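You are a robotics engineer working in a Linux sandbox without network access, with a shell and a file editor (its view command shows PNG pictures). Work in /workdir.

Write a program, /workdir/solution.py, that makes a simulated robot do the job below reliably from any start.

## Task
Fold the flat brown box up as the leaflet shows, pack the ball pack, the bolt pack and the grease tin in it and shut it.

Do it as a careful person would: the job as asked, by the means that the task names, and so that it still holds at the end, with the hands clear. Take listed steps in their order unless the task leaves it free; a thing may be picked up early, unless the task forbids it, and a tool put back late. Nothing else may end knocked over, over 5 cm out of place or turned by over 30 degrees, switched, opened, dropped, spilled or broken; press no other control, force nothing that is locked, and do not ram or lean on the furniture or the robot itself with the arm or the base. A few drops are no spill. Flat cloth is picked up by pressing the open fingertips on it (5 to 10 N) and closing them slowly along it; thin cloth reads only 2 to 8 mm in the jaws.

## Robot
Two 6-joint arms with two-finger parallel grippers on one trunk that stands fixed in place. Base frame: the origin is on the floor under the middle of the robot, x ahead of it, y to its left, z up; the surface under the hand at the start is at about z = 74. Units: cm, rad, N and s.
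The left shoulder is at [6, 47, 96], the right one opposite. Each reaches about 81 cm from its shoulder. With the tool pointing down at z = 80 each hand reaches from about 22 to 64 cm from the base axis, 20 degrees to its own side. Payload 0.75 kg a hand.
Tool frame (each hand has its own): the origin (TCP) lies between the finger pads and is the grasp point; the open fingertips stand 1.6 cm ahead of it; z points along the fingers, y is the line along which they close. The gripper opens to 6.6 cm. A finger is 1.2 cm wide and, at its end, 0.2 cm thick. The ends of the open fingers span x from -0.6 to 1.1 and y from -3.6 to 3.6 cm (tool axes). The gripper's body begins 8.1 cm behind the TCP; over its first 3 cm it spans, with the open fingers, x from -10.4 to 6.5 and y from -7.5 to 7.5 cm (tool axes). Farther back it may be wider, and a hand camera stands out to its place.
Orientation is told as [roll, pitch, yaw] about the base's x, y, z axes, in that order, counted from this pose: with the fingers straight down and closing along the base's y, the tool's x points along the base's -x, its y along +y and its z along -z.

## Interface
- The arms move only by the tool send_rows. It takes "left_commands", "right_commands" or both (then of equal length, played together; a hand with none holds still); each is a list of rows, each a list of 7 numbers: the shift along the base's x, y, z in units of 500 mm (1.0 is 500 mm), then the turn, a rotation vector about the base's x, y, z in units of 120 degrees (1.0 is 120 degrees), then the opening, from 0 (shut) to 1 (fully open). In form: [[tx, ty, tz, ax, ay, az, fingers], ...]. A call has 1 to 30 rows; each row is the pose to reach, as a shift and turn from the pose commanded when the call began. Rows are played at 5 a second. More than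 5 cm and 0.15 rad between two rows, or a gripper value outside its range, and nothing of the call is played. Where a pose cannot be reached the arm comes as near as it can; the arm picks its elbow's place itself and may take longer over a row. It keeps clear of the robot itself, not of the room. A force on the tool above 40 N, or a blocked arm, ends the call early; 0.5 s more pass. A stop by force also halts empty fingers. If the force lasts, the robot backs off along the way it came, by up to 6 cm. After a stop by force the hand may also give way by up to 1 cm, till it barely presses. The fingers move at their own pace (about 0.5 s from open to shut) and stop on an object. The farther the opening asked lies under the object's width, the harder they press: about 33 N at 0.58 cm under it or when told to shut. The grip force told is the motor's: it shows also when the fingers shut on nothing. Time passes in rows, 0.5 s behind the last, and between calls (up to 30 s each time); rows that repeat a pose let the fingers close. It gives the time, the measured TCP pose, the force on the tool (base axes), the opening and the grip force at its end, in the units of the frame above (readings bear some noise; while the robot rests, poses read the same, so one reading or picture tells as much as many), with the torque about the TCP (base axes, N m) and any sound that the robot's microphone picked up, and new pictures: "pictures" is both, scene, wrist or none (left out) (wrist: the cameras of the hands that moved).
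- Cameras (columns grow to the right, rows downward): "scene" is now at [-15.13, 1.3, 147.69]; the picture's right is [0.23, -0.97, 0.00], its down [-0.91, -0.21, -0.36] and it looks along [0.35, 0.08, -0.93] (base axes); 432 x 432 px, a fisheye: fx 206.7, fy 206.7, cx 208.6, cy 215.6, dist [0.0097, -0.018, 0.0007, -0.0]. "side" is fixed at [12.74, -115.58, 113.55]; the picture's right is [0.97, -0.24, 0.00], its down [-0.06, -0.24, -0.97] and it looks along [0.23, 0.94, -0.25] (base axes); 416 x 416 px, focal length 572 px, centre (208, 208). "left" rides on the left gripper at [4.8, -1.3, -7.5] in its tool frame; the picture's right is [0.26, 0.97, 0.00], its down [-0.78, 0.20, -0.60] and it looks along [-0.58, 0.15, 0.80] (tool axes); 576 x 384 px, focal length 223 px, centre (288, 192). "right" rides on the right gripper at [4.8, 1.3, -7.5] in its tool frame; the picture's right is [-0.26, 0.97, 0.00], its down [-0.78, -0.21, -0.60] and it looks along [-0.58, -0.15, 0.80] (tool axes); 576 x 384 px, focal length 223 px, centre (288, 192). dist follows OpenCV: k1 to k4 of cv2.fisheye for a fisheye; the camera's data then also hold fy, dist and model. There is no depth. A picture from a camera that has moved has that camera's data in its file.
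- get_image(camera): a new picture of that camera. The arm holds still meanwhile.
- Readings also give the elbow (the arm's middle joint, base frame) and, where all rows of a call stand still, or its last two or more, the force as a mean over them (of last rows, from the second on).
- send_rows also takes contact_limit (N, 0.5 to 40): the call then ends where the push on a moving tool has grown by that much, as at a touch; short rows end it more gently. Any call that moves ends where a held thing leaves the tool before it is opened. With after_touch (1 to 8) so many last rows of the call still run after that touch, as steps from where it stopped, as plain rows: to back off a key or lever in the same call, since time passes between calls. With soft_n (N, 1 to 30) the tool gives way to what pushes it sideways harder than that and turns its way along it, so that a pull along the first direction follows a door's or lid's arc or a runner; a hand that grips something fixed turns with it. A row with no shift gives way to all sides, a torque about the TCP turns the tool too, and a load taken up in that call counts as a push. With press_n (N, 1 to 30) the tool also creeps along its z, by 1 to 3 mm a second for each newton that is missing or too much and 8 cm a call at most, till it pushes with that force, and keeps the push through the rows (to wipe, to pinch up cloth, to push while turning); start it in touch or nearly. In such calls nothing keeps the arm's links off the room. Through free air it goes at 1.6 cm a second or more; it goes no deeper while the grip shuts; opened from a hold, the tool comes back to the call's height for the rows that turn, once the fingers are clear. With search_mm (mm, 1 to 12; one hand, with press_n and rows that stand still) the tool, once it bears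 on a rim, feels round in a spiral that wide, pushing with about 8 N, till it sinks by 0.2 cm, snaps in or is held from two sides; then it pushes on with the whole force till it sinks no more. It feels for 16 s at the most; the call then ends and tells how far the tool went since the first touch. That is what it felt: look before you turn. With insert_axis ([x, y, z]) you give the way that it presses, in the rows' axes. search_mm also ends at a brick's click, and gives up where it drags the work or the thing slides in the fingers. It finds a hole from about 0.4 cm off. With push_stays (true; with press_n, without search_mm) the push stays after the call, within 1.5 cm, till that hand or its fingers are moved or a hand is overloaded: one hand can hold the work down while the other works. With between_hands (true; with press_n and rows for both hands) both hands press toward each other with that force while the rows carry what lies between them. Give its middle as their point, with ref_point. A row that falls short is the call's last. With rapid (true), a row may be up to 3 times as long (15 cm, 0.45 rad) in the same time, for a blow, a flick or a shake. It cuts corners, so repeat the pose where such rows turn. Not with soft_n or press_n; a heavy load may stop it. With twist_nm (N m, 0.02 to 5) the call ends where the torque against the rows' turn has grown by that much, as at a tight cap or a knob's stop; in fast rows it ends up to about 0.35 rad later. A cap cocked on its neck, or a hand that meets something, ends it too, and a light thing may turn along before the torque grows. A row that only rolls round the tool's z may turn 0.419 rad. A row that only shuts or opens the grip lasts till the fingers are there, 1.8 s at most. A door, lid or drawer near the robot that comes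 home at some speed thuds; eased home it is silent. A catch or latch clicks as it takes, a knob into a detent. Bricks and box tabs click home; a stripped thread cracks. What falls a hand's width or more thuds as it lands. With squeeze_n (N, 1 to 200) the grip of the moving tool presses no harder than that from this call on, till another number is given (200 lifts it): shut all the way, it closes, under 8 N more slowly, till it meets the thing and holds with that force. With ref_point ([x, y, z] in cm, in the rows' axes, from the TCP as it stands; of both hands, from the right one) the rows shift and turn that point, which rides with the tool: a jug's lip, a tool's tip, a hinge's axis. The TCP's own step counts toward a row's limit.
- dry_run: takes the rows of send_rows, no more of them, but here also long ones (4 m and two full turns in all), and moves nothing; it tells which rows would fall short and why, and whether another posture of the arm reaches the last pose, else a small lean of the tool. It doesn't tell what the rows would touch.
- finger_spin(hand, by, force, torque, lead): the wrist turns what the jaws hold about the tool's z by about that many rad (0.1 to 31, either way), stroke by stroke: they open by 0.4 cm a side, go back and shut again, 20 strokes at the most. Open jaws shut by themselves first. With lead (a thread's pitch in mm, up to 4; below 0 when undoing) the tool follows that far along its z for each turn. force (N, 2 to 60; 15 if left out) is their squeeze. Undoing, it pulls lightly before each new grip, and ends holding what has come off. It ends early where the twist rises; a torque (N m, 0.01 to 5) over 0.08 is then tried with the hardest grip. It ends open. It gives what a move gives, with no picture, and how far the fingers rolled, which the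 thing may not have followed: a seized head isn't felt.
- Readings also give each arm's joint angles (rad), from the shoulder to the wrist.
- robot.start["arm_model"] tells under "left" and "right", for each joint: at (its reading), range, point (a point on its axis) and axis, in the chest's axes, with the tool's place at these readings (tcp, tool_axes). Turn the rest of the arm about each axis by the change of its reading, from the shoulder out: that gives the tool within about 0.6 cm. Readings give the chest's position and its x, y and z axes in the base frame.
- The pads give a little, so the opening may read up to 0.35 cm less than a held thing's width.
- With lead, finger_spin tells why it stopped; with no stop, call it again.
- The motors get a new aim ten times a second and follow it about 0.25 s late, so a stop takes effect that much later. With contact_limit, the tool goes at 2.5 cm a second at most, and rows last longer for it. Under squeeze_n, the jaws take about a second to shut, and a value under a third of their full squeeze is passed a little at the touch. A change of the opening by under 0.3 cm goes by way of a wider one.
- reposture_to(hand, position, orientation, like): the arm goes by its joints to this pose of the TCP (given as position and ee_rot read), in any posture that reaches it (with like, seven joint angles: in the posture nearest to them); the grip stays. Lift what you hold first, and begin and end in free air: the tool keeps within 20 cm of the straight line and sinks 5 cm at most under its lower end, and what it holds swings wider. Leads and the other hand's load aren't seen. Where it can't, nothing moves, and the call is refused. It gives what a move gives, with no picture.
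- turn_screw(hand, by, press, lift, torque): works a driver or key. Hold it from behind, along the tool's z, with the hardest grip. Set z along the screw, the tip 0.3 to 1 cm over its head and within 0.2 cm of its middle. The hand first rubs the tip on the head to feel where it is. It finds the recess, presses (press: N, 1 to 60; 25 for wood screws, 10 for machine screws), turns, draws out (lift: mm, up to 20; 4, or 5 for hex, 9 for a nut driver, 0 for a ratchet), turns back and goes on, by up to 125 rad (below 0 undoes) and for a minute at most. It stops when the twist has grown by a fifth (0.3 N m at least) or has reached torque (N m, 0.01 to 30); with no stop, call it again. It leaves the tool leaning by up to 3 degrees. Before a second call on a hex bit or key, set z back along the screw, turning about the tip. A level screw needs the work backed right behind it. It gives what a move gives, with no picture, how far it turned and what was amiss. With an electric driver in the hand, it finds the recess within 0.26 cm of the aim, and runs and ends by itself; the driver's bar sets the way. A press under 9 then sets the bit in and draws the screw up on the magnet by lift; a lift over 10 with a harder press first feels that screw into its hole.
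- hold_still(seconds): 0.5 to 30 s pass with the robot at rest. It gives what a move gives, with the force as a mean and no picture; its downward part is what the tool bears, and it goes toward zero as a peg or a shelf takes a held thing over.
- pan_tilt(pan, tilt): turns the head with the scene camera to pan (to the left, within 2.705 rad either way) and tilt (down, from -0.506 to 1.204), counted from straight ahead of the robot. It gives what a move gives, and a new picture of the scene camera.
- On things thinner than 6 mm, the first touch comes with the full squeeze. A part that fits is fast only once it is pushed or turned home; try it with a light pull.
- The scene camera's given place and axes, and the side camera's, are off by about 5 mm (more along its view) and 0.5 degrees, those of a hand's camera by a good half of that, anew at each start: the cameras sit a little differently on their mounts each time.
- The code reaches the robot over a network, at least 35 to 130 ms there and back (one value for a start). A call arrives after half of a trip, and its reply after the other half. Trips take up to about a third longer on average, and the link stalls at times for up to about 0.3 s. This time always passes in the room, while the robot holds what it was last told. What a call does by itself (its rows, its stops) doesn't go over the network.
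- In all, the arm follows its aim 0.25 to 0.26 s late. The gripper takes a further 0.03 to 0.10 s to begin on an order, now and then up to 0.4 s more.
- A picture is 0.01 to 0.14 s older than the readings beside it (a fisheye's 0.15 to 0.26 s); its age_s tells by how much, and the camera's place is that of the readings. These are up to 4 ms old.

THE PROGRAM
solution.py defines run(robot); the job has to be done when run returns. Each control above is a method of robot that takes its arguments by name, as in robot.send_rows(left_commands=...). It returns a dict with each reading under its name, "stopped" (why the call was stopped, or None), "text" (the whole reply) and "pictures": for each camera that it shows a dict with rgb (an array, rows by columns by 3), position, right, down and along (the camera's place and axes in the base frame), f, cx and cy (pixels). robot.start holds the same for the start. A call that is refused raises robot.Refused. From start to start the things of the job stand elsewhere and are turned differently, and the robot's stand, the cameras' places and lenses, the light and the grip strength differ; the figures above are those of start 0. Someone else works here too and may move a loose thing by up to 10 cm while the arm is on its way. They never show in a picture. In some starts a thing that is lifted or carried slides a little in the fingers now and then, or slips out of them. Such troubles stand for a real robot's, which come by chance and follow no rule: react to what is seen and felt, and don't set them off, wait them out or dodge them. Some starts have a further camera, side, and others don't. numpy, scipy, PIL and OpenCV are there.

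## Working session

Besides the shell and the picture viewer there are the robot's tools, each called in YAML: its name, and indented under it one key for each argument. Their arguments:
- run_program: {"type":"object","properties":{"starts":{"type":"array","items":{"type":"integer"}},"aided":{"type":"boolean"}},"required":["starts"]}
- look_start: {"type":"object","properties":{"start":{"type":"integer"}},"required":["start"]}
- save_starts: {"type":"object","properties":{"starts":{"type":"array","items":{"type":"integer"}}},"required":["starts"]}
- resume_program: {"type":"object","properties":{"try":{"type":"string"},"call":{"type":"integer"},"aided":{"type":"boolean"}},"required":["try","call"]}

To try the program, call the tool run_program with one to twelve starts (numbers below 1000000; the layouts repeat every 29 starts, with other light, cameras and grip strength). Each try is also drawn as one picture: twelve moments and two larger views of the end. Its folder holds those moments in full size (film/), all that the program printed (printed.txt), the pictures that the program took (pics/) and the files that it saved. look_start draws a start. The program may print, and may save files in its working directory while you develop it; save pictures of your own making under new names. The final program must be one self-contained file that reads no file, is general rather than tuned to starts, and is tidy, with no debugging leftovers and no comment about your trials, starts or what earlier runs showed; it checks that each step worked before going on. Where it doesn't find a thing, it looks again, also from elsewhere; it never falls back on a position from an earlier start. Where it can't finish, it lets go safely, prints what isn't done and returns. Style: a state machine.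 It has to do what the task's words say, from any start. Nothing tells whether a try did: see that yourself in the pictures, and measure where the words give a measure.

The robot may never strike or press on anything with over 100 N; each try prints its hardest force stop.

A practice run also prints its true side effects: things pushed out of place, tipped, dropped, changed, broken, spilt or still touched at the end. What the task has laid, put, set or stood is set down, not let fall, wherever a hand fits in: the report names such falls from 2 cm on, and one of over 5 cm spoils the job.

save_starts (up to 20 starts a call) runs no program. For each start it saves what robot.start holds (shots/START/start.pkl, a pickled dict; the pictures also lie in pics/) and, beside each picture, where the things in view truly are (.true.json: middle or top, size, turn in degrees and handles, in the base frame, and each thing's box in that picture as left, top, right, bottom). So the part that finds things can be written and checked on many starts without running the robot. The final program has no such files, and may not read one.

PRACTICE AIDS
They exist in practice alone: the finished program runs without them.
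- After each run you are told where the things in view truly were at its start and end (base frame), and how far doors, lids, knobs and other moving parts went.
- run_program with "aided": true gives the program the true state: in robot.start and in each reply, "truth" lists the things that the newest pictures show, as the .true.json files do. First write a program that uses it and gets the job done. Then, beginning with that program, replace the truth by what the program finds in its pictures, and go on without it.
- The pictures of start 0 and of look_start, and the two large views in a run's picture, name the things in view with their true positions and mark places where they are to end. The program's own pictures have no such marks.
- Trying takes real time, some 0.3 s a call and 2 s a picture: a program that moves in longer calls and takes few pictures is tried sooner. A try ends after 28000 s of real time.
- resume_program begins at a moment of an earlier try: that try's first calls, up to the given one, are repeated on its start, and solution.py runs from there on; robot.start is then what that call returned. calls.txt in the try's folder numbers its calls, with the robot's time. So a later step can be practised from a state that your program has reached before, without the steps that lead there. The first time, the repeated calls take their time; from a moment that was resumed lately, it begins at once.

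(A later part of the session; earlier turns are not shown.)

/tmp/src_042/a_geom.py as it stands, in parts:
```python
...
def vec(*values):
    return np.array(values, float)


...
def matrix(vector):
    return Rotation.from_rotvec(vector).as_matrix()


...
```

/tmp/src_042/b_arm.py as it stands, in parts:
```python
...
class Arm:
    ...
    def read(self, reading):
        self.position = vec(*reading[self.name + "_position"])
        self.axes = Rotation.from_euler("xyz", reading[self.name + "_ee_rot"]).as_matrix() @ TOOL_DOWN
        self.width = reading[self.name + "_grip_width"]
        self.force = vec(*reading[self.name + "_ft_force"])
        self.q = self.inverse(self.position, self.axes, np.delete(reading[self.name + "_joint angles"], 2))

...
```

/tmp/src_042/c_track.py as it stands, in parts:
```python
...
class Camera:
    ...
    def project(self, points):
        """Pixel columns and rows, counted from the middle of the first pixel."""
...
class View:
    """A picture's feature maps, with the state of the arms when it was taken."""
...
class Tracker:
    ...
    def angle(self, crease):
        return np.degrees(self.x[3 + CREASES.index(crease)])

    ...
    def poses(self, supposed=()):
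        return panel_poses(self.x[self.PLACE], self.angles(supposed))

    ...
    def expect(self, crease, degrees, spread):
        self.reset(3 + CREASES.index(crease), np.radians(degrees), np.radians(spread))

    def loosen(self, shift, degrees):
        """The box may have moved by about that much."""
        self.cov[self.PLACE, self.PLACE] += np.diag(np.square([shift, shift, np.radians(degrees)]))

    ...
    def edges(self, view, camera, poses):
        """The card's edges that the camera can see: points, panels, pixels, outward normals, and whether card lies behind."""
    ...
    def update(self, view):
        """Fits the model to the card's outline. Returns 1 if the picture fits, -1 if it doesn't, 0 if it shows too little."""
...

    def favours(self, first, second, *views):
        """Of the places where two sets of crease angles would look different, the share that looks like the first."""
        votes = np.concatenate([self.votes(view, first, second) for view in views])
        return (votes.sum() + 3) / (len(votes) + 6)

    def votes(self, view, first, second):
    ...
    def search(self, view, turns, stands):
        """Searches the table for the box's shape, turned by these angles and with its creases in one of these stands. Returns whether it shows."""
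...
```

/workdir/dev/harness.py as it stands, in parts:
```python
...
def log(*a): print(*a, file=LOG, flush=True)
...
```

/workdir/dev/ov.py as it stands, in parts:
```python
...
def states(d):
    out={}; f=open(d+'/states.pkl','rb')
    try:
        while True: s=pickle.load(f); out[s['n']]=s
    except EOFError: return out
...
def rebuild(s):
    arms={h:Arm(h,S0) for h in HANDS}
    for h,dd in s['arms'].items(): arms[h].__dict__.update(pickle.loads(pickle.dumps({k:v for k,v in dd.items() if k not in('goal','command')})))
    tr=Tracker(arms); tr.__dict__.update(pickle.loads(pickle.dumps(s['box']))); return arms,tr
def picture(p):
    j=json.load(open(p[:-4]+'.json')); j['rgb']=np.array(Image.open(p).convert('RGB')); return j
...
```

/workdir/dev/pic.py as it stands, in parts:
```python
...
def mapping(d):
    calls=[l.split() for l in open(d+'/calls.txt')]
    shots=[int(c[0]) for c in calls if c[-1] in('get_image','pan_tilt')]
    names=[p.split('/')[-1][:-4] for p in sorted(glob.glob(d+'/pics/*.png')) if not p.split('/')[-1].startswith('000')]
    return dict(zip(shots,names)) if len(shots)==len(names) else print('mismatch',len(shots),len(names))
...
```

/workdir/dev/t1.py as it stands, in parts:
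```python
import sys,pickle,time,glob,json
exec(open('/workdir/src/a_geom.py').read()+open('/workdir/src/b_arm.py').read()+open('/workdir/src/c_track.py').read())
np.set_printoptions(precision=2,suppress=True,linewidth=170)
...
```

```bash
cd /workdir && cat dev/full.py dev/harness.py dev/mk.py dev/e22.py dev/e23.py dev/sm.sh dev/lg.sh dev/lt.sh dev/pic.py; sed -n 1,40p dev/ov.py
```

```text
pass
# ---------------------------------------------------------------- DEV HARNESS
import pickle, base64, json, time
LOG = open('log.txt', 'a')
def log(*a): print(*a, file=LOG, flush=True)
def f2(v, n=2): return '[' + ' '.join(f'{x:.{n}f}' for x in np.ravel(v)) + ']'
TRUE_NAME = {'back wall': 'back wall', 'right back ear': 'near back ear', 'left back ear': 'far back ear', 'right front ear': 'near front ear', 'left front ear': 'far front ear', 'right side': 'near side', 'left side': 'far side', 'lid': 'lid', 'right lid wing': 'near wing', 'left lid wing': 'far wing', 'front wall': 'front wall', 'wall top': 'wall top', 'inner wall': 'inner wall', 'lid flap': 'flap'}
def short(n): return {"far wing":"FWG","near wing":"NWG"}.get(n) or ("".join(w[0] for w in n.split()).upper() if " " in n else n)
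class DEV: n = 0; truth = {}; job = None; angles = {}; clock = 0; hist = []; state = ''
class DevRobot:
    def __init__(s, robot):
        s._r = robot; s.start = robot.start; s.Refused = robot.Refused; s._truth(robot.start)
    def _truth(s, r):
        DEV.clock = r.get('clock', DEV.clock)
        for t in r.get('truth') or []:
            n = t['name'].replace('flat brown box ', ''); DEV.truth[n] = t
            if n in TRUE_NAME: DEV.angles[TRUE_NAME[n]] = t['now']
    def __getattr__(s, name):
        f = getattr(s._r, name)
        def call(**k):
            dump()
            if name == 'send_rows' and DEV.state in FILM: k['pictures'] = 'wrist'
            try: r = f(**k)
            except s._r.Refused as e:
                log(DEV.n, 'REFUSED', name, e); raise
            DEV.n += 1; s._truth(r)
            for l in r['text'].split('\n'):
                if l.strip() and not l.startswith(('clock', 'left_', 'right_', 'chest', 'head', 'left joints', 'right joints', 'truth', 'taken', 'stops so far')): log(DEV.n, '  !', l[:260])
            return r
        return call
def plain(o):
    if isinstance(o, Goal): return ('Goal', o.__dict__)
    if isinstance(o, Table): return ('Table', {k: (v.astype(np.float16) if k == 'room' else v) for k, v in o.__dict__.items()})
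    if isinstance(o, Item): return None
    if isinstance(o, list) and o and isinstance(o[0], Item): return ('Items', [{k: v for k, v in i.__dict__.items() if k != 'tint'} for i in o])
    return o
def state():
    j = DEV.job; g = j.rig
    return dict(n=DEV.n, clicks=g.clicks, state=DEV.state, arms={h: {k: plain(v) for k, v in a.__dict__.items()} for h, a in g.arms.items()},
                box={k: v for k, v in g.box.__dict__.items() if k != 'arms'}, truth=DEV.truth, angles=DEV.angles,
                job={k: plain(v) for k, v in j.__dict__.items() if k not in ('rig', 'box', 'arms', 'robot')})
PENDING = {}
def dump():
    if DEV.job is not None and DEV.n in PENDING:
        with open('states.pkl', 'ab') as f: pickle.dump(PENDING.pop(DEV.n), f)
def mark():
    if DEV.job is not None: PENDING[DEV.n] = pickle.loads(pickle.dumps(state()))
def restore(j, blob):
    s = pickle.loads(base64.b64decode(blob)); DEV.n = s['n']; DEV.truth = s['truth']; DEV.angles = s['angles']; j.rig.clicks = s.get('clicks', 0)
    def un(v):
        if not (isinstance(v, tuple) and len(v) == 2 and isinstance(v[0], str)): return v
        if v[0] == 'Goal': return Goal(**v[1])
        if v[0] == 'Table': t = Table.__new__(Table); t.__dict__.update(v[1]); return t
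        if v[0] == 'Items':
            out = things_to_pack()
            for i, d in zip(out, v[1]): i.__dict__.update({k: w for k, w in d.items() if k != 'berth'})
            return out
        return v
    for h, d in s['arms'].items(): j.rig.arms[h].__dict__.update({k: un(v) for k, v in d.items()})
    j.rig.box.__dict__.update(s['box']); j.__dict__.update({k: un(v) for k, v in s['job'].items()})
def status():
    b = DEV.job.rig.box; t = DEV.truth.get('flat brown box'); o = f'est{f2(b.x[:2],1)} {np.degrees(b.x[2]):.1f}'
    if t: o += f" T{f2(t['centre'],1)} {t['yaw']%360-180:.0f}" + (f" tilt{t['tilt']}" if t['tilt'] else '')
    for c in CREASES:
        if abs(b.angle(c)) > 2 or abs(DEV.angles.get(c, 0)) > 2: o += f" {short(c)}={b.angle(c):.0f}" + (f"/{DEV.angles[c]:.0f}" if c in DEV.angles else '')
    return o
_move = Rig.move
def move(self, paths, *a, **k):
    try: return _move(self, paths, *a, **k)
    except Trouble as e:
        log(DEV.n, 'STOP', e); raise
    finally:
        o = f'{DEV.n} t={DEV.clock:.0f}'
        for h in (HANDS if VERBOSE > 1 else paths):
            arm = self.arms[h]; B = self.box.axes; p, R = arm.true_tip()
            o += f" |{h[0]} {f2(self.tip(h))} d{f2((p-arm.goal.tip)@B)} e{np.degrees(np.linalg.norm(rotvec(R@arm.goal.rotation.T))):.1f} F{f2(arm.force@B,0)} w{arm.width:.2f}"
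        log(o); mark()
        if DEV.state in FILM: log('     ', status())
Rig.move = move
_update = Tracker.update
def update(self, view, *a, **k):
    r = _update(self, view, *a, **k)
    if DEV.job is not None: log(DEV.n, 'see', view.name, r, status()); mark()
    return r
Tracker.update = update
_wait = Rig.wait
def wait(self, s): _wait(self, s); mark()
Rig.wait = wait
_view = Rig.view
def view(self, c):
    v = _view(self, c); mark(); return v
Rig.view = view
VERBOSE = 1
_find = Item.find
def find(self, *a, **k):
    r = _find(self, *a, **k); t = DEV.truth.get(self.name)
    if r: log(DEV.n, 'item', self.name, f2(self.centre[:2], 1), self.yaw, *((f2(t['centre'], 1), (t['yaw'] + 90) % 180 - 90) if t else ())); mark()
    return r
Item.find = find
def peek(cam='scene'):
    DEV.job.rig.view(cam); log(DEV.n, 'peek', cam, status())
def traced(cls, name, label):
    f = getattr(cls, name)
    def g(self, *a, **k):
        r = f(self, *a, **k); log(DEV.n, label, *[x for x in a if isinstance(x, (str, dict, int, float))], '->', round(float(r), 2)); return r
    setattr(cls, name, g)
traced(Tracker, 'favours', 'favours'); traced(Job, 'pry', 'pry'); traced(Hinge, 'angle', 'hinge'); traced(Tracker, 'search', 'search')
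_init = Job.__init__
def init(self, robot):
    _init(self, robot); DEV.job = self
    if SAVED: restore(self, SAVED)
Job.__init__ = init
_states_of = states_of
def states_of(job):
    states = _states_of(job); order = list(states); skip = set(order[:order.index(BEGIN)]) if BEGIN else set()
    def wrap(name, action):
        def f():
            if name in skip: skip.discard(name); return
            if name == UNTIL: raise KeyboardInterrupt
            DEV.state = name; mark(); log('==', name, DEV.n, f't={DEV.clock:.0f}')
            if name in BEFORE: BEFORE.pop(name)(job)
            try: action()
            except Trouble as e: log('== TROUBLE', name, DEV.n, e); raise
            if PEEK and not FAKE: peek('scene')
        return f
    return {n: (wrap(n, a), b) for n, (a, b) in states.items()}
_run = run
def run(robot):
    try:
        if 'experiment' in globals(): experiment(Job(DevRobot(robot)))
        else: _run(DevRobot(robot))
    except KeyboardInterrupt: pass
    except Exception:
        import traceback; log(traceback.format_exc())
    finally: dump(); log('END', DEV.n, f't={DEV.clock:.0f}', status())
FILM = (); FAKE = False; BEGIN = UNTIL = None; PEEK = True; BEFORE = {}
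def sync(*names):
    """dev only: take crease angles from the truth"""
    for c in names or CREASES:
        if c in DEV.angles: DEV.job.box.expect(c, DEV.angles[c], 3 if abs(DEV.angles[c]) > 1 else 0.2)
    mark()
import sys,glob,pickle,base64
# mk.py exp.py [run call]   builds the dev solution.py ;  mk.py final  builds the real one
src=''.join(open(f).read() for f in sorted(glob.glob('/workdir/src/*.py')))
if sys.argv[1]=='final':
    open('/workdir/solution.py','w').write(src); sys.exit()
blob=None
if len(sys.argv)>2:
    d=glob.glob(f'/workdir/runs/{sys.argv[2]}*')[0]; f=open(d+'/states.pkl','rb'); have=[]
    try:
        while True:
            s=pickle.load(f); have.append(s['n'])
            if s['n']==int(sys.argv[3]): blob=base64.b64encode(pickle.dumps(s)).decode()
    except EOFError: pass
    assert blob, have
    print('resume',d.replace('/workdir/',''),sys.argv[3])
out=src+'\n'+open('/workdir/dev/harness.py').read()+f'\nSAVED={blob!r}\n'+open(sys.argv[1]).read()
compile(out,'solution.py','exec')
open('/workdir/solution.py','w').write(out)
def experiment(j):
    rig, box, self = j.rig, j.box, j
    def on_wing(s, lid, fold, depth):
        wing = END_NAMES[s] + " wing"
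        return box.point(wing, vec(s * (LID_X + depth), LID_Y - 10, -CARD / 2), {"lid": lid, wing: fold})
    def spanning(lid, fold, push=0):
        drop = polar(3.1, fold)[1] + 0.35 + min(push, 4) / 7
        tilt = turn(vec(0, *polar(1, 90 - lid)), np.degrees(np.arcsin(drop / OPEN)))
        return rig.at(on_wing(1, lid, fold, 3.1) - OPEN / 2 * tilt @ X, tilt @ hand_axes(-90, -60), OPEN, -push * X)
    def poking(lid, fold, push=0, away=0):
        return rig.at(on_wing(-1, lid, fold, 3.4) + vec(-0.43 - 0.6 * away, 0, away), hand_axes(0, 10, -34), 0, push * X)
    def pinch(*stages):
        for stage in stages:
            rig.move({"right": [spanning(*stage)], "left": [poking(*stage)]}, step=0.5)
        rig.view('left'); rig.view('right'); log('     ', [round(float(s)) for s in stage], status())
    self.place_box = lambda: None
    self.tip_lid()
    around = [self.bracing(3, 9), rig.at((-12, 14, 16), hand_axes(-45, 8, -3), 0)]
    rig.move({"left": around + [poking(box.angle("lid"), 40, 0, away) for away in (4, 1.5)]}, rest=1, free=True)
    start = lid = self.see_lid((90, 2), (box.angle("lid"), 4))[1]
    pinch((start, 40), (start, 56), (start, 70, 2), (lid, 85, 3), (lid, 108, 4))
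    pinch((lid, 120, 7), (lid, 125, 9)); rig.wait(12); pinch((lid, 125, 9))
    pinch((lid, 108, 4), (lid, 85, 0), (lid, 60, 0)); rig.wait(3); pinch((lid, 50, 0))
    rig.move({"left": [poking(lid, 40, 0, 4)] + around[::-1]}, rest=1, free=True)
    self.tuck_wings(); self.tuck_flap(); self.press_shut(); self.park(*HANDS)
    for _ in range(3): rig.wait(20); peek('scene')
def experiment(j):
    rig = j.rig
    rig.view('left'); rig.view('right'); rig.view('scene'); log(status())
    for k, t in DEV.truth.items(): log(k, t)
#!/bin/bash
# sm.sh RUN: calls per state and troubles, one line a start
for d in /workdir/runs/$1_*; do python3 - $d <<'PY'
import sys,re
L=[l.rstrip() for l in open(sys.argv[1]+'/log.txt')]; out=[]; last=None
for l in L:
    m=re.match(r'== (.*) (\d+) t=\d+$',l) or re.match(r'(END) (\d+)',l)
    if m:
        if last: out.append(f"{''.join(w[0] for w in last[0].split() if w!='the')}{int(m[2])-last[1]}{last[2]}")
        last=[m[1],int(m[2]),'']
    elif l.startswith('== TROUBLE'): last[2]='!'
    elif 'Traceback' in l: out.append('CRASH')
print(sys.argv[1].split('_')[-1],*out)
PY
done
#!/bin/bash
# lg.sh RUN [from-line]
cat /workdir/runs/$1*/log.txt | sed "s/.*stops so far.*/@@/" | sed -z 's/\n      est/  est/g' | sed -E 's/ T\[([^]]*) 74\.[12]\]/ T[\1]/; s/ w6\.(5[5-9]|6[0-9])//g' | tail -n +${2:-1} | grep -v "^@@" | cut -c1-400
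#!/bin/bash
# lt.sh RUN [from-line] [drop-regex]: log with true angles only
/workdir/dev/lg.sh $1 ${2:-1} | sed -E 's/est\[[^]]*\] [-0-9.]* //; s/=-?[0-9]+\//=/g' | sed -E "s/ (${3:-XXX})=[-0-9]*//g" | cut -c1-300
# pic.py RUN call... -> picture number prefix of the picture(s) taken at that call (runs without FILM)
import sys,glob
def mapping(d):
    calls=[l.split() for l in open(d+'/calls.txt')]
    shots=[int(c[0]) for c in calls if c[-1] in('get_image','pan_tilt')]
    names=[p.split('/')[-1][:-4] for p in sorted(glob.glob(d+'/pics/*.png')) if not p.split('/')[-1].startswith('000')]
    return dict(zip(shots,names)) if len(shots)==len(names) else print('mismatch',len(shots),len(names))
if __name__=='__main__':
    m=mapping(glob.glob(f'/workdir/runs/{sys.argv[1]}*')[0]); print(*[m[int(c)] for c in sys.argv[2:]])
# ov.py RUN cols width name[:l,t,r,b][@call] ...  pictures with the model drawn in -> v/o.png
import sys,glob,pickle,json
from PIL import Image,ImageDraw
exec(''.join(open(f).read() for f in sorted(glob.glob('/workdir/src/[a-e]*.py'))))
def states(d):
    out={}; f=open(d+'/states.pkl','rb')
    try:
        while True: s=pickle.load(f); out[s['n']]=s
    except EOFError: return out
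S0=pickle.load(open('/workdir/shots/10/start.pkl','rb'))
def rebuild(s):
    arms={h:Arm(h,S0) for h in HANDS}
    for h,dd in s['arms'].items(): arms[h].__dict__.update(pickle.loads(pickle.dumps({k:v for k,v in dd.items() if k not in('goal','command')})))
    tr=Tracker(arms); tr.__dict__.update(pickle.loads(pickle.dumps(s['box']))); return arms,tr
def picture(p):
    j=json.load(open(p[:-4]+'.json')); j['rgb']=np.array(Image.open(p).convert('RGB')); return j
def rundir(r): return glob.glob(f'/workdir/runs/{r}*')[0]
def pics(d):
    """call number -> picture files"""
    return sorted(glob.glob(d+'/pics/*.png'))
if __name__=='__main__':
    d=rundir(sys.argv[1]); cols=int(sys.argv[2]); w=int(sys.argv[3]); ST=states(d); ims=[]
    for a in sys.argv[4:]:
        a,*at=a.split('@'); n,*c=a.split(':'); p=sorted(glob.glob(f'{d}/pics/{n}*.png'))[0]; pic=picture(p); cam=p[:-4].split('_')[-1]
        crop=tuple(map(int,c[0].split(','))) if c else (0,0,*pic['rgb'].shape[1::-1]); k=w/(crop[2]-crop[0])
        im=Image.fromarray((255*(pic['rgb']/255.)**0.75).astype(np.uint8)).crop(crop).resize((w,int(k*(crop[3]-crop[1]))),Image.LANCZOS); D=ImageDraw.Draw(im)
        if at:
            arms,tr=rebuild(ST[int(at[0])]); v=View(cam,pic,arms); C=tr.camera(v)[0]
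            _,_,px,_,oc=tr.edges(v,C,tr.poses())
            for q,o in zip((px+0.5-crop[:2])*k,oc): D.ellipse([q[0]-1,q[1]-1,q[0]+1,q[1]+1],fill=(0,255,255) if o else (0,255,0))
            for h,arm in arms.items():
                t,R=arm.true_tip()
                for s in(-1,1):
                    q=(C.project(np.array([t+R@vec(x,s*arm.width/2,0) for x in(-.5,.5)]))+0.5-crop[:2])*k; D.line(q.ravel().tolist(),fill=(255,0,0))
        if cam in HANDS: im=im.rotate(180)
        ImageDraw.Draw(im).text((3,3),p.split('/')[-1][:-4],fill=(255,255,0)); ims.append(im)
    rows=[ims[i:i+cols] for i in range(0,len(ims),cols)]
    W=Image.new('RGB',(cols*w,sum(max(i.size[1] for i in r) for r in rows))); y=0
    for r in rows:
        for k,i in enumerate(r): W.paste(i,(k*w,y))
```

```bash
cd /workdir && sed -i 's/self.place_box = lambda: None/Job.place_box = lambda s: None/' dev/e22.py && python3 dev/mk.py dev/e22.py 042_start2 377
```

```text
resume runs/042_start2 377
```

resume_program:
  try: "runs/042_start2"
  call: 377
  aided: true

```text
start 2: the program ran to its end; ended at 851 s after 69 calls; force stops 0; side effects: none; picture: runs/050_start2/film.png
truly, at the start (base frame, cm): flat brown box middle [40.1, -5.7, 74.1], turned -174.0 degrees; ball pack middle [46.1, 25.2, 75.0], turned -84.0 degrees; flat brown box inside top [40.1, -5.9, 74.3], turned -174.0 degrees; bolt pack middle [58.5, 23.0, 75.0], turned -61.0 degrees; grease tin middle [33.4, 19.5, 75.0], turned -3.0 degrees; flat brown box right side middle [28.9, -6.8, 74.1], turned to -0.0 degrees (shut 90.0, open 0.0); flat brown box right front ear middle [27.8, 3.9, 74.1], turned to -0.0 degrees (shut 90.0, open 0.0); flat brown box right back ear middle [29.9, -17.5, 74.1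], turned to 0.0 degrees (shut 90.0, open 0.0); flat brown box front wall middle [39.1, 5.1, 74.1], turned to -0.0 degrees (shut 90.0, open 0.0); flat brown box back wall middle [41.2, -16.5, 74.1], turned to -0.0 degrees (shut 90.0, open 0.0); flat brown box wall top middle [38.8, 8.1, 74.1], turned to -0.0 degrees (shut 90.0, open 0.0); flat brown box inner wall middle [38.5, 11.0, 74.1], turned to -0.0 degrees (shut 90.0, open 0.0); flat brown box right lid wing middle [32.1, -28.1, 74.1], turned to 0.0 degrees (shut 90.0, open 0.0); flat brown box left side middle [51.4, -4.6, 74.1], turned to -0.0 degrees (shut 90.0, open 0.0); flat brown box lid middle [42.2, -26.7, 74.1], turned to 0.0 degrees (shut 90.0, open 0.0); flat brown box left front ear middle [50.3, 6.1, 74.1], turned to -0.0 degrees (shut 90.0, open 0.0)
truly, at the end (base frame, cm): flat brown box middle [37.0, -2.9, 74.1], turned -174.0 degrees; ball pack middle [33.3, -0.1, 75.3], turned -82.0 degrees; bolt pack middle [39.5, 0.6, 75.3], turned -83.0 degrees; grease tin middle [37.1, -6.4, 75.3], turned 3.0 degrees; flat brown box wall top middle [36.1, 4.9, 79.5], turned to 87.8 degrees (shut 90.0, open 0.0); flat brown box front wall middle [36.1, 5.2, 76.8], turned to 89.5 degrees (shut 90.0, open 0.0); flat brown box inner wall middle [36.2, 4.5, 76.9], turned to 91.4 degrees (shut 90.0, open 0.0); flat brown box lid flap middle [36.2, 4.2, 76.6], turned to 88.2 degrees (shut 90.0, open 0.0); flat brown box right back ear middle [32.1, -11.3, 76.8], turned to 90.0 degrees (shut 90.0, open 0.0); flat brown box back wall middle [37.8, -11.0, 76.8], turned to 90.4 degrees (shut 90.0, open 0.0); flat brown box lid middle [37.0, -3.3, 79.1], turned to 92.0 degrees (shut 90.0, open 0.0); flat brown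 box left lid wing middle [45.2, -2.2, 77.1], turned to 88.1 degrees (shut 90.0, open 0.0); flat brown box left side middle [45.6, -2.0, 76.8], turned to 90.1 degrees (shut 90.0, open 0.0); flat brown box right lid wing middle [28.8, -4.0, 77.1], turned to 88.0 degrees (shut 90.0, open 0.0); flat brown box right side middle [28.4, -3.8, 76.8], turned to 89.5 degrees (shut 90.0, open 0.0); masking tape middle [72.0, 34.0, 75.2], turned -90.0 degrees
truly, parts that move: flat brown box right side turns from 90 (shut) to 0 (open) degrees: -0 at the start, -0 to 89.6 on the way, 89.5 at the end; flat brown box right front ear turns from 90 (shut) to 0 (open) degrees: -0 at the start, -0 to 89.6 on the way, 89.6 at the end; flat brown box right back ear turns from 90 (shut) to 0 (open) degrees: 0 at the start, 0 to 90.1 on the way, 90 at the end; flat brown box front wall turns from 90 (shut) to 0 (open) degrees: -0 at the start, -0 to 89.5 on the way, 89.5 at the end; flat brown box back wall turns from 90 (shut) to 0 (open) degrees: -0 at the start, -0 to 90.5 on the way, 90.4 at the end; flat brown box wall top turns from 90 (shut) to 0 (open) degrees: -0 at the start, -0 to 88.1 on the way, 87.8 at the end; flat brown box inner wall turns from 90 (shut) to 0 (open) degrees: -0 at the start, -0 to 91.4 on the way, 91.4 at the end; flat brown box right lid wing turns from 90 (shut) to 0 (open) degrees: 0 at the start, 0 to 133.6 on the way, 88 at the end
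```

```bash
cd /workdir && dev/lt.sh 050 1 "FS|NS|FFE|NFE|FBE|NBE|FW|WT|IW" | cut -c1-220
```

```text
378 t=676 |l [0.03 10.78 2.40] d[0.03 0.03 -0.10] e0.5 F[-3 3 3]
379 see left 1 T[38.2 -3.9] 0 BW=40 FWG=58 NWG=56 flap=84
380 see right 1 T[38.2 -3.9] 0 BW=40 FWG=58 NWG=56 flap=84
381 t=681 |l [0.01 8.90 2.53] d[0.01 0.15 0.03] e0.2 F[-3 4 1] |r [7.24 -24.47 9.68] d[-0.26 -0.00 0.01] e0.5 F[1 -1 2]
383 t=690 |r [7.89 -3.39 14.14] d[0.39 -0.15 -0.01] e0.4 F[-4 -3 3]
384 t=695 |l [-12.10 -1.50 14.79] d[0.09 -0.01 0.11] e0.5 F[0 -1 2] w0.02
385 see left 1 T[38.2 -4.0] 0 BW=90 lid=29 FWG=58 NWG=56 flap=84
386 see right 1 T[38.2 -4.0] 0 BW=90 lid=29 FWG=58 NWG=56 flap=84
387 t=697 |r [7.50 -3.10 13.93] d[-0.05 -0.05 -0.13] e0.3 F[-7 -2 2] |l [-11.38 -1.88 13.35] d[-0.08 -0.04 -0.08] e0.5 F[-1 7 0] w0.02
388 t=698 |r [7.12 -2.86 13.76] d[0.06 -0.09 -0.15] e0.5 F[-7 -3 2] |l [-10.99 -1.57 13.20] d[-0.37 -0.32 0.06] e0.4 F[1 -9 -1] w0.02
389 t=699 |r [6.52 -2.70 13.68] d[-0.06 0.01 -0.21] e0.3 F[-6 -3 2] |l [-10.00 -1.17 13.12] d[-0.10 -0.29 0.17] e0.5 F[-0 -8 -2] w0.02
390 t=700 |r [5.92 -2.69 13.70] d[0.01 -0.02 -0.17] e0.4 F[-7 -4 2] |l [-9.03 -0.78 12.91] d[0.00 -0.11 0.05] e0.6 F[-4 -2 -0] w0.02
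391 t=702 |r [4.85 -2.90 13.86] d[0.18 -0.16 -0.05] e0.6 F[9 2 -3] |l [-7.35 -0.77 12.89] d[0.34 -0.00 -0.01] e0.9 F[-5 8 1] w0.02
      [27, 108, 4] T[37.8 -3.4] 3 BW=88 lid=21 FWG=100 NWG=112 flap=84
394 t=703 |r [4.13 -3.13 13.93] d[0.15 -0.30 -0.03] e0.7 F[14 0 -1] |l [-6.92 -1.04 13.03] d[0.10 -0.04 0.02] e1.4 F[-10 9 -0] w0.02
395 t=704 |r [3.77 -3.31 13.98] d[0.07 -0.42 -0.00] e0.9 F[15 -1 0] |l [-6.22 -1.17 13.25] d[0.54 -0.04 0.17] e2.0 F[-10 10 2] w0.02
      [27, 125, 9] T[37.8 -3.4] 3 tilt1 BW=87 lid=21 FWG=120 NWG=133 flap=84
399 t=718 |r [3.74 -3.32 14.01] d[0.05 -0.43 0.03] e0.9 F[13 -2 -1] |l [-5.99 -1.25 13.36] d[0.78 -0.12 0.28] e2.1 F[-10 7 3] w0.02
      [27, 125, 9] T[37.8 -3.4 74.3] 3 tilt1 BW=87 lid=21 FWG=124 NWG=134 flap=84
402 t=719 |r [4.27 -2.69 13.74] d[-0.41 0.05 -0.17] e0.5 F[-8 -5 2] |l [-6.43 -0.52 13.00] d[1.25 0.24 0.11] e1.3 F[1 -8 -2] w0.02
403 t=720 |r [5.55 -2.43 13.75] d[-0.22 0.04 -0.02] e0.5 F[9 3 -2] |l [-9.00 -0.65 12.70] d[0.04 0.02 -0.15] e0.7 F[2 -7 -3] w0.02
404 t=722 |r [6.87 -2.68 13.82] d[-0.04 0.03 -0.06] e0.3 F[9 3 -2] |l [-10.40 -1.24 12.91] d[0.02 -0.11 -0.17] e0.1 F[1 -1 -2] w0.02
      [27, 60, 0] T[39.1 -3.0] 4 BW=88 lid=21 FWG=84 NWG=71 flap=84
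408 t=727 |r [7.16 -2.79 13.88] d[-0.10 0.07 -0.08] e0.5 F[8 4 -2] |l [-10.81 -1.49 13.10] d[0.08 -0.05 -0.14] e0.5 F[-1 8 1] w0.02
      [27, 50, 0] T[39.1 -3.0] 4 BW=88 lid=21 FWG=75 NWG=71 flap=84
411 t=732 |l [0.06 11.61 8.91] d[0.03 -0.16 -0.09] e0.2 F[-3 3 2]
412 t=737 |l [-12.24 -1.69 14.91] d[-0.04 0.15 -0.03] e0.7 F[-0 -1 3] w0.01
413 see left 1 T[39.1 -3.0] 4 BW=88 lid=21 FWG=74 NWG=71 flap=84
414 see right 1 T[39.1 -3.0] 4 BW=88 lid=21 FWG=74 NWG=71 flap=84
415 t=741 |r [4.55 -3.85 14.50] d[-0.12 0.13 -0.07] e0.3 F[14 5 -2] |l [-6.94 -1.83 13.94] d[0.74 0.08 0.19] e1.4 F[-4 8 -0] w0.01
416 t=745 |r [5.11 0.33 10.39] d[0.43 -0.41 0.48] e0.9 F[11 1 -1] |l [-7.21 1.98 7.97] d[0.47 0.13 -0.02] e1.1 F[-3 1 2] w0.01
417 t=748 |r [7.42 -0.55 11.61] d[-0.08 0.16 0.21] e0.4 F[6 3 -1] |l [-11.49 1.36 11.01] d[0.14 -0.05 -0.02] e0.7 F[0 -0 -4] w0.01
418 see left 0 T[40.2 -3.2] 17 BW=90 lid=50 FWG=88 NWG=87 flap=84
419 see right -1 T[40.2 -3.2] 17 BW=90 lid=50 FWG=88 NWG=87 flap=84
420 see scene 1 T[40.2 -3.2] 17 BW=90 lid=50 FWG=88 NWG=87 flap=84
422 t=754 |l [-0.06 8.97 2.38] d[-0.06 0.22 -0.12] e0.7 F[-4 5 3]
424 favours {'far wing': 88} {'far wing': 45} -> 0.82
424 favours {'near wing': 88} {'near wing': 45} -> 0.57
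425 t=756 |r [0.20 0.46 12.98] d[0.20 -0.19 0.03] e0.6 F[7 4 -2]
426 t=759 |r [-0.07 2.13 9.75] d[-0.07 -0.20 -0.44] e0.4 F[-4 -3 2]
427 t=761 |l [-0.18 8.74 9.68] d[-0.18 -0.23 0.13] e0.8 F[-3 4 2]
428 see left -1 T[36.9 -2.9] 6 BW=90 lid=68 FWG=88 NWG=88 flap=84
429 see right 1 T[36.9 -2.9] 6 BW=90 lid=68 FWG=88 NWG=88 flap=84
430 t=764 |l [0.06 6.80 8.11] d[0.06 -0.06 0.01] e0.1 F[-3 6 2]
431 t=766 |l [0.07 7.27 6.13] d[0.07 0.06 -0.06] e0.3 F[1 1 2] |r [0.04 2.54 7.05] d[0.04 -0.59 -0.66] e1.1 F[-6 -6 4]
432 t=769 |l [0.04 8.87 2.59] d[0.04 0.02 0.09] e0.1 F[-3 4 2]
433 t=771 |r [-0.13 3.01 5.35] d[-0.13 -0.34 -0.17] e0.7 F[-4 -5 10]
435 t=783 |r [-0.13 3.53 14.46] d[-0.13 0.18 -0.26] e0.4 F[1 0 -3] |l [-0.14 12.62 11.04] d[-0.14 -0.13 0.04] e0.2 F[4 -4 -3]
436 see left 0 T[37.0 -2.9] 6 BW=90 lid=92 FWG=88 NWG=88 flap=88
437 see right 1 T[37.0 -2.9] 6 BW=90 lid=92 FWG=88 NWG=88 flap=88
439 favours {'lid': 91} {'lid': 72} -> 0.88
440 t=789 |l [-0.60 32.30 22.02] d[0.03 -0.06 0.02] e0.2 F[0 -0 -3] |r [-8.10 -35.12 22.04] d[-0.24 0.13 0.04] e0.3 F[5 2 1]
442 peek scene T[37.0 -2.9] 6 BW=90 lid=92 FWG=88 NWG=88 flap=88
444 peek scene T[37.0 -2.9] 6 BW=90 lid=92 FWG=88 NWG=88 flap=88
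446 peek scene T[37.0 -2.9] 6 BW=90 lid=92 FWG=88 NWG=88 flap=88
END 446 t=851 T[37.0 -2.9] 6 BW=90 lid=92 FWG=88 NWG=88 flap=88
```

```bash
cd /workdir && python3 - <<'E'
import glob,re,collections
C=collections.Counter(); N=collections.Counter()
for d in sorted(glob.glob('runs/04[12]_*')):
    st=''; out=[]; tr=False
    for l in open(d+'/log.txt'):
        m=re.match(r'== (.*) (\d+) t=\d+$',l)
        if m: st=m[1]
        if l.startswith('== TROUBLE'): tr=True; out.append('!T')
        m=re.match(r'(\d+) see (\w+) (-?\d) est\[(\S+) (\S+)\] (\S+) T\[(\S+) (\S+).*?\] (\S+)',l)
        if m:
            e=[float(m[k]) for k in (4,5,6,7,8,9)]
            err=((e[0]-e[3])**2+(e[1]-e[4])**2)**.5; ey=e[2]-e[5]
            if m[3]=='-1' or (err>1.3 or abs(ey)>3): out.append(f"{''.join(w[0] for w in st.split() if w!='the')}{m[1]}{m[2][0]}:{m[3]}({err:.1f},{ey:.0f})")
    print(d[5:],*out[:22])
E
```

```text
041_start0 pbp329l:-1(0.5,0) pbp345l:-1(0.4,0) pgt359l:-1(0.4,0)
041_start1 !T !T !T !T !T !T rl461l:-1(0.4,0) rl467l:-1(1.2,1) rl468r:-1(1.2,1) rl471l:-1(0.3,-2) rl478r:-1(0.9,0) !T !T
041_start3 pbp338l:-1(0.4,-1) pbp352l:-1(0.4,-1) pgt366l:-1(0.4,-1)
041_start4 pbp348l:-1(0.7,0) pbp362l:-1(0.4,0) pgt376l:-1(0.4,0)
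041_start6 !T pbp359l:-1(0.3,0) pbp373l:-1(0.3,-0) pgt387l:-1(0.3,-0) tiw413l:-1(9.5,52) tiw414r:-1(9.5,52) tiw415s:-1(9.5,52) !T tiw423s:1(3.4,92) tiw432s:1(3.3,92) tiw441s:1(3.3,92) tiw450s:1(3.3,92)
041_start7 pbp332l:-1(0.8,0) pbp346l:-1(0.6,0) pgt360l:-1(0.6,0)
041_start8 pbp348l:-1(0.1,1) pbp362l:-1(0.1,-0) pgt376l:-1(0.1,-0)
041_start9 !T pbp374l:-1(0.3,0) pgt388l:-1(0.3,-0)
042_start1 pbp334l:-1(0.4,1) pbp348l:-1(0.4,0) pgt372l:-1(0.4,0)
042_start10 ff297r:-1(0.9,-3) ff303r:-1(0.4,-1) ff309r:-1(0.3,-1) ff315r:-1(0.3,-1) ff321r:-1(0.2,-1) !T ff339l:-1(0.1,-0) ff343r:-1(0.1,-1) ff349r:-1(0.3,-1) ff355r:-1(0.3,-1) ff361r:-1(0.2,-1) ff367r:-1(0.2,-1) ff373r:-1(0.2,-1) ff379r:-1(0.3,-1) !T ff397l:-1(0.2,-0) ff401r:-1(0.2,-0) ff407r:-1(0.2,-0) ff413r:-1(0.2,-0) ff419r:-1(0.2,-1) ff425r:-1(0.2,-1) ff431r:-1(0.1,-0)
042_start11 !T !T !T !T
042_start12 pbp326l:-1(0.8,0) pbp340l:-1(0.7,-1) pgt354l:-1(0.7,-1)
042_start2 pbp331l:-1(0.1,-0) pbp345l:-1(0.4,-0) pgt359l:-1(0.4,-1)
042_start5 !T ff304r:-1(0.8,-2) pbp349l:-1(0.4,1) pbp363l:-1(0.5,1) pgt381l:-1(0.6,1) tiw414l:-1(6.8,46) tiw415r:-1(6.8,46) tiw416s:-1(6.8,46) !T !T tiw460l:-1(6.6,39) tiw461r:-1(6.6,39) tiw462s:-1(6.9,41) !T tiw496l:-1(9.8,62) tiw497r:-1(9.9,62) tiw498s:-1(9.9,62) !T !T
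042_start6 fufs37l:1(3.0,-7) fufs38r:0(3.0,-7) fufs39s:0(3.0,-7) fufs41l:1(3.1,-7) fufs42r:-1(3.1,-7) fufs46l:1(3.3,-7) fufs47r:-1(3.3,-7) fufs48s:-1(3.3,-7) fufs51l:1(3.4,-6) fufs54r:-1(3.3,-6) fufs55s:1(2.6,-6) fufs61r:-1(2.7,-6) fufs62s:1(2.2,-6) fufs68r:-1(2.2,-5) fufs69s:1(1.5,-4) fufs92r:0(2.5,0) funs96l:-1(2.3,-1) funs97r:0(2.3,-1) !T !T
042_start9 rl328r:-1(0.7,0) pbp356l:-1(0.6,0) pbp370l:-1(0.1,0) pgt384l:-1(0.2,0) tiw416l:1(0.6,-5) tiw417r:0(0.6,-5) !T !T !T !T
```

```bash
cd /workdir && python3 - <<'E'
import re
p='src/c_track.py'; s=open(p).read()
new='''    def locate(self, views, shift, degrees):
        """Tries places within that range of the supposed one, and takes the one where the card's outline shows best."""
        steps = np.linspace(-1, 1, 13)
        tries = vec(*product(steps, repeat=3))
        moves, scores = tries * (shift, shift, np.radians(degrees)), -8 * (tries ** 2).sum(1)
        turns = matrix(moves[:, 2:] * Z)
        for view in views:
            camera = self.camera(view)[0]
            points, _, _, normals, on_card = self.edges(view, camera, self.poses())
            points, normals = points[~on_card], normals[~on_card]
            pixels = camera.project((points - self.origin) @ turns.transpose(0, 2, 1) + self.origin + (moves * (1, 1, 0))[:, None])
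            across = normals * 0.6 * camera.f / np.linalg.norm(points - camera.eye, axis=1, keepdims=True)
            brown = np.where(view.covered, np.nan, view.brown)
            inside, outside = (map_coordinates(brown, (pixels + s * across).T[::-1], order=0, cval=np.nan) for s in (-1, 1))
            scores += np.nansum(np.clip((inside - outside) / 0.25, -1, 1), 0)
        self.x[self.PLACE] += moves[scores.argmax()]

    def favours('''
s=s.replace('    def favours(',new,1); open(p,'w').write(s)
E
cat > dev/loc.py <<'E'
import sys,re,time
sys.argv=sys.argv[:1]+sys.argv[1:]
exec(open('/workdir/dev/ov.py').read().split("if __name__")[0])
exec(open('/workdir/dev/pic.py').read().split("if __name__")[0])
rng=np.random.default_rng(int(sys.argv[2]) if len(sys.argv)>2 else 0)
from multiprocessing import Pool
def one(d):
    out=[]; ST=states(d); M=mapping(d)
    if not M: return out
    L=open(d+'/log.txt').read().split('\n'); st=''; groups=[]
    for l in L:
        m=re.match(r'== (.*) (\d+) t=\d+$',l)
        if m: st=''.join(w[0] for w in m[1].split() if w!='the')
        if l.startswith('== TROUBLE'): break
        m=re.match(r'(\d+) see (\w+) (-?\d) est\[(\S+) (\S+)\] (\S+) T\[(\S+) (\S+).*?\] (\S+)',l)
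        if m:
            n=int(m[1]); e=(n,m[2],int(m[3]),vec(*map(float,m.groups()[3:6])),vec(*map(float,m.groups()[6:9])),st)
            if groups and groups[-1][-1][0]==n-1: groups[-1].append(e)
            else: groups.append([e])
    for g in groups:
        st=g[0][5]
        if not (len(g)==3 or st in('tlo','tiw','tif','pls') and len(g)>1 or st=='lit'): continue
        s=ST.get(g[-1][0])
        if not s: continue
        for k in range(2):
            arms,tr=rebuild(s); T=g[-1][4]
            views=[View(c,picture(f'{d}/pics/{M[n]}.png'),arms) for n,c,*_ in g]
            good=np.abs(g[-1][3]-T).max()<2
            base=tr.x[:3].copy() if good else vec(T[0],T[1],np.radians(T[2]))
            P=rng.uniform(-1,1,3)*vec(3,3,np.radians(12))*k
            tr.x[:3]=base+P
            t=time.time(); tr.locate(views,4,15); t=time.time()-t
            e1=(tr.x[:3]-base)*vec(1,1,57.3)
            tr.loosen(0.7,2.5); fits=[tr.update(v) for v in views]
            e2=(tr.x[:3]-base)*vec(1,1,57.3)
            out.append((d.split('/')[-1],st,g[0][0],k,P*vec(1,1,57.3),e1,e2,fits,t))
    return out
with Pool(8) as p: R=sum(p.map(one,sorted(glob.glob(f'/workdir/runs/{sys.argv[1]}_*'))),[])
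np.set_printoptions(precision=1,suppress=True)
bad=[r for r in R if np.hypot(*r[6][:2])>0.6 or abs(r[6][2])>2]
print(len(R),'cases',len(bad),'bad; time',np.mean([r[8] for r in R]))
for r in bad: print(*r[:8])
E
nproc; time python3 dev/loc.py "04[12]"
```

```text
2
260 cases 0 bad; time 2.1806684173070465
real	4m12.404s
user	7m55.403s
sys	0m16.409s
```

```bash
cd /workdir && cat > dev/pry2.py <<'E'
import sys,re,time
exec(open('/workdir/dev/ov.py').read().split("if __name__")[0])
exec(open('/workdir/dev/pic.py').read().split("if __name__")[0])
CR={'fufs':('far side','FS'),'funs':('near side','NS'),'fufw':('wall top','WT'),'ffw':('far wing','FWG'),'fnw':('near wing','NWG'),'ff':('flap','flap')}
R={}
for d in sorted(glob.glob(f'/workdir/runs/{sys.argv[1]}_*')):
    ST=states(d); M=mapping(d)
    if not M: continue
    L=open(d+'/log.txt').read().split('\n'); st=''; sees=[]
    for l in L:
        m=re.match(r'== (.*) (\d+) t=\d+$',l)
        if m: st=''.join(w[0] for w in m[1].split() if w!='the')
        m=re.match(r'(\d+) see (\w+) (-?\d)',l)
        if m and m[2]!='scene': last=(int(m[1]),m[2],l)
        if re.match(r'\d+ pry',l) and last[0] in ST:
            n,c,line=last; arms,tr=rebuild(ST[n]); v=View(c,picture(f'{d}/pics/{M[n]}.png'),arms)
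            cr,sh=CR[st]; m=re.search(rf' {sh}=-?\d+/(-?\d+)',line); T=int(m[1]) if m else 0
            if st=='fufw':
                m=re.search(r' IW=-?\d+/(-?\d+)',line); T+=int(m[1]) if m else 0
            R.setdefault(st,[]).append((T,round(tr.favours({cr:40},{cr:8},v),2),len(tr.votes(v,{cr:40},{cr:8})),d[-8:]))
for k,v in R.items(): print(k,' '.join(f'{t}:{s}({n})' for t,s,n,_ in sorted(v,key=lambda r:-r[1])[:34]),'...',len(v))
E
time python3 dev/pry2.py "04[12]"
```

```text
fufs 0:0.86(50) 4:0.83(52) 8:0.83(52) 9:0.11(50) 10:0.11(67) 12:0.1(52) 9:0.1(52) 10:0.1(53) 9:0.1(53) 11:0.1(52) 10:0.1(52) 8:0.1(52) 8:0.1(53) 8:0.09(52) 9:0.09(51) 7:0.08(67) 8:0.08(69) 0:0.07(52) 0:0.06(48) 0:0.05(51) 0:0.05(51) 0:0.05(52) 0:0.05(49) 0:0.05(52) 0:0.05(52) 0:0.05(51) 0:0.05(50) 0:0.05(50) 0:0.05(51) 0:0.05(51) 0:0.04(64) ... 31
funs 28:0.33(30) 27:0.31(29) 27:0.3(31) 11:0.16(31) 9:0.14(30) 8:0.13(33) 9:0.13(33) 7:0.13(32) 8:0.12(34) 10:0.11(29) 9:0.11(29) 7:0.11(29) 7:0.11(31) 7:0.11(30) 10:0.11(30) 8:0.11(30) 7:0.11(30) 7:0.1(34) 0:0.09(29) 0:0.09(29) 0:0.09(28) 0:0.09(29) 0:0.09(29) 0:0.09(29) 0:0.09(29) 0:0.08(30) 0:0.08(30) 0:0.08(32) 0:0.08(31) 0:0.08(32) 0:0.08(31) 0:0.08(30) 0:0.08(31) 0:0.08(31) ... 34
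fufw 17:0.28(19) 17:0.28(19) 16:0.26(17) 0:0.17(17) 0:0.17(17) 5:0.17(17) 0:0.16(19) 0:0.16(19) 0:0.16(19) 16:0.15(42) 16:0.15(42) 14:0.15(41) 14:0.15(42) 0:0.14(16) 19:0.13(40) 0:0.12(19) 0:0.12(19) 17:0.1(42) 0:0.09(41) 3:0.09(40) 0:0.09(41) 4:0.09(40) 5:0.09(40) 0:0.08(42) 0:0.08(43) 5:0.07(39) 0:0.07(38) 0:0.06(42) ... 28
ffw 0:0.18(11) 0:0.18(11) 0:0.18(11) 0:0.18(11) 0:0.18(11) 0:0.18(11) 0:0.18(11) 0:0.18(11) 6:0.17(12) 0:0.17(12) 0:0.17(12) 5:0.17(12) 13:0.17(12) 8:0.17(12) 0:0.17(12) 0:0.17(12) 5:0.17(12) 6:0.17(12) 0:0.17(12) 7:0.17(12) 0:0.17(12) 6:0.16(13) 8:0.16(13) 7:0.16(13) 6:0.1(25) 6:0.1(25) 4:0.1(25) 6:0.09(26) 6:0.09(27) ... 29
fnw 8:0.57(1) 8:0.57(1) 0:0.5(0) 0:0.43(1) 0:0.43(1) 0:0.43(1) 0:0.43(1) 0:0.43(1) 7:0.43(1) 0:0.43(1) 7:0.43(1) 0:0.43(1) 0:0.43(1) 0:0.43(1) 0:0.43(1) 0:0.43(1) 9:0.43(1) 0:0.43(1) 0:0.43(1) 0:0.43(1) 0:0.43(1) 7:0.43(1) 0:0.43(1) 6:0.2(14) 8:0.2(14) 6:0.2(14) 7:0.17(12) 9:0.15(14) 5:0.15(14) 7:0.15(14) 7:0.15(14) ... 31
ff 32:0.88(19) 36:0.88(19) 38:0.88(19) 39:0.88(19) 40:0.88(19) 40:0.88(19) 40:0.88(19) 41:0.88(19) 41:0.88(19) 42:0.88(19) 42:0.88(19) 42:0.88(19) 42:0.88(19) 42:0.88(19) 42:0.88(19) 42:0.88(19) 42:0.88(19) 42:0.88(19) 42:0.88(19) 42:0.88(19) 42:0.88(19) 42:0.88(19) 42:0.88(19) 42:0.88(19) 42:0.88(18) 42:0.88(19) 30:0.85(21) 18:0.22(21) 18:0.22(21) 21:0.22(21) 19:0.21(22) 17:0.21(22) 14:0.19(21) 17:0.19(20) ... 57
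real	0m15.912s
user	0m14.477s
sys	0m0.737s
```

```bash
cd /workdir && cat > dev/gauge.py <<'E'
import sys,re,time
exec(open('/workdir/dev/ov.py').read().split("if __name__")[0])
exec(open('/workdir/dev/pic.py').read().split("if __name__")[0])
SH={'far side':'FS','near side':'NS','front wall':'FW','far wing':'FWG','near wing':'NWG','flap':'flap','back wall':'BW'}
R={}
def gauge(tr,cr,v,choices):
    best=choices[0]
    for o in choices[1:]:
        if tr.favours({cr:o},{cr:best},v)>0.5: best=o
    return best
for d in sorted(glob.glob(f'/workdir/runs/{sys.argv[1]}_*')):
    ST=states(d); M=mapping(d)
    if not M: continue
    L=open(d+'/log.txt').read().split('\n')
    for k,l in enumerate(L):
        m=re.match(r"(\d+) favours \{'([a-z ]+)': (\d+)",l)
        if m and m[2] in SH and int(m[3]) in (89,51,60,85,39) and int(m[1]) in ST and ' see ' in L[k+1]:
            n=int(m[1]); cr=m[2]; c=L[k+1].split()[2]; arms,tr=rebuild(ST[n]); v=View(c,picture(f'{d}/pics/{M[n]}.png'),arms)
            t=re.search(rf' {SH[cr]}=(-?\d+)/(-?\d+)',L[k+1])
            g=gauge(tr,cr,v,list(range(5,100,14))); tr.expect(cr,g,7); tr.update(v)
            R.setdefault(cr,[]).append(f'{t[2]}:{g}>{tr.angle(cr):.0f}')
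for k,v in R.items(): print(k,*v)
E
time python3 dev/gauge.py "04[12]"
```

```text
far side 94:89>92 93:89>91 93:89>91 93:89>91 93:89>91 93:89>91 93:89>91 93:89>91 93:89>91 93:89>91 94:89>91 93:89>91 94:89>91 59:89>89 93:89>91
near side 91:89>89 91:89>89 91:89>89 91:89>89 91:89>90 90:89>89 92:89>89 91:89>91 90:89>89 90:89>89 91:89>89 92:89>89 91:89>89 92:89>90 91:89>89
front wall 51:47>50 51:47>50 51:47>50 48:47>48 48:47>49 51:47>50 49:47>49 50:47>50 51:47>50 51:47>50 48:47>48 51:47>50 48:47>47 49:47>48
far wing 57:47>56 58:47>58 56:47>55 55:47>53 58:47>57 58:47>58 59:47>58 54:47>52 59:61>59 57:47>56 54:47>53 57:47>56 51:47>48 58:47>56
near wing 56:47>55 54:47>53 57:47>55 58:47>57 54:47>53 58:47>56 57:47>55 56:47>54 56:47>55 56:47>55 56:47>55 56:47>55 55:47>54 56:47>55
flap 87:75>75 1:5>4 86:75>75 86:75>75 86:75>75 84:75>75 86:75>75 86:75>75 86:75>75 86:75>75 86:75>75 86:75>75 85:75>75 86:75>75
back wall 40:33>39 4:5>7 5:5>8 3:5>5 5:5>7 40:33>41 41:33>39 41:33>40 41:33>40 40:33>40 41:33>39 40:33>41 41:33>41 41:33>41 41:33>38 40:33>39
real	0m32.575s
user	0m38.221s
sys	0m0.592s
```

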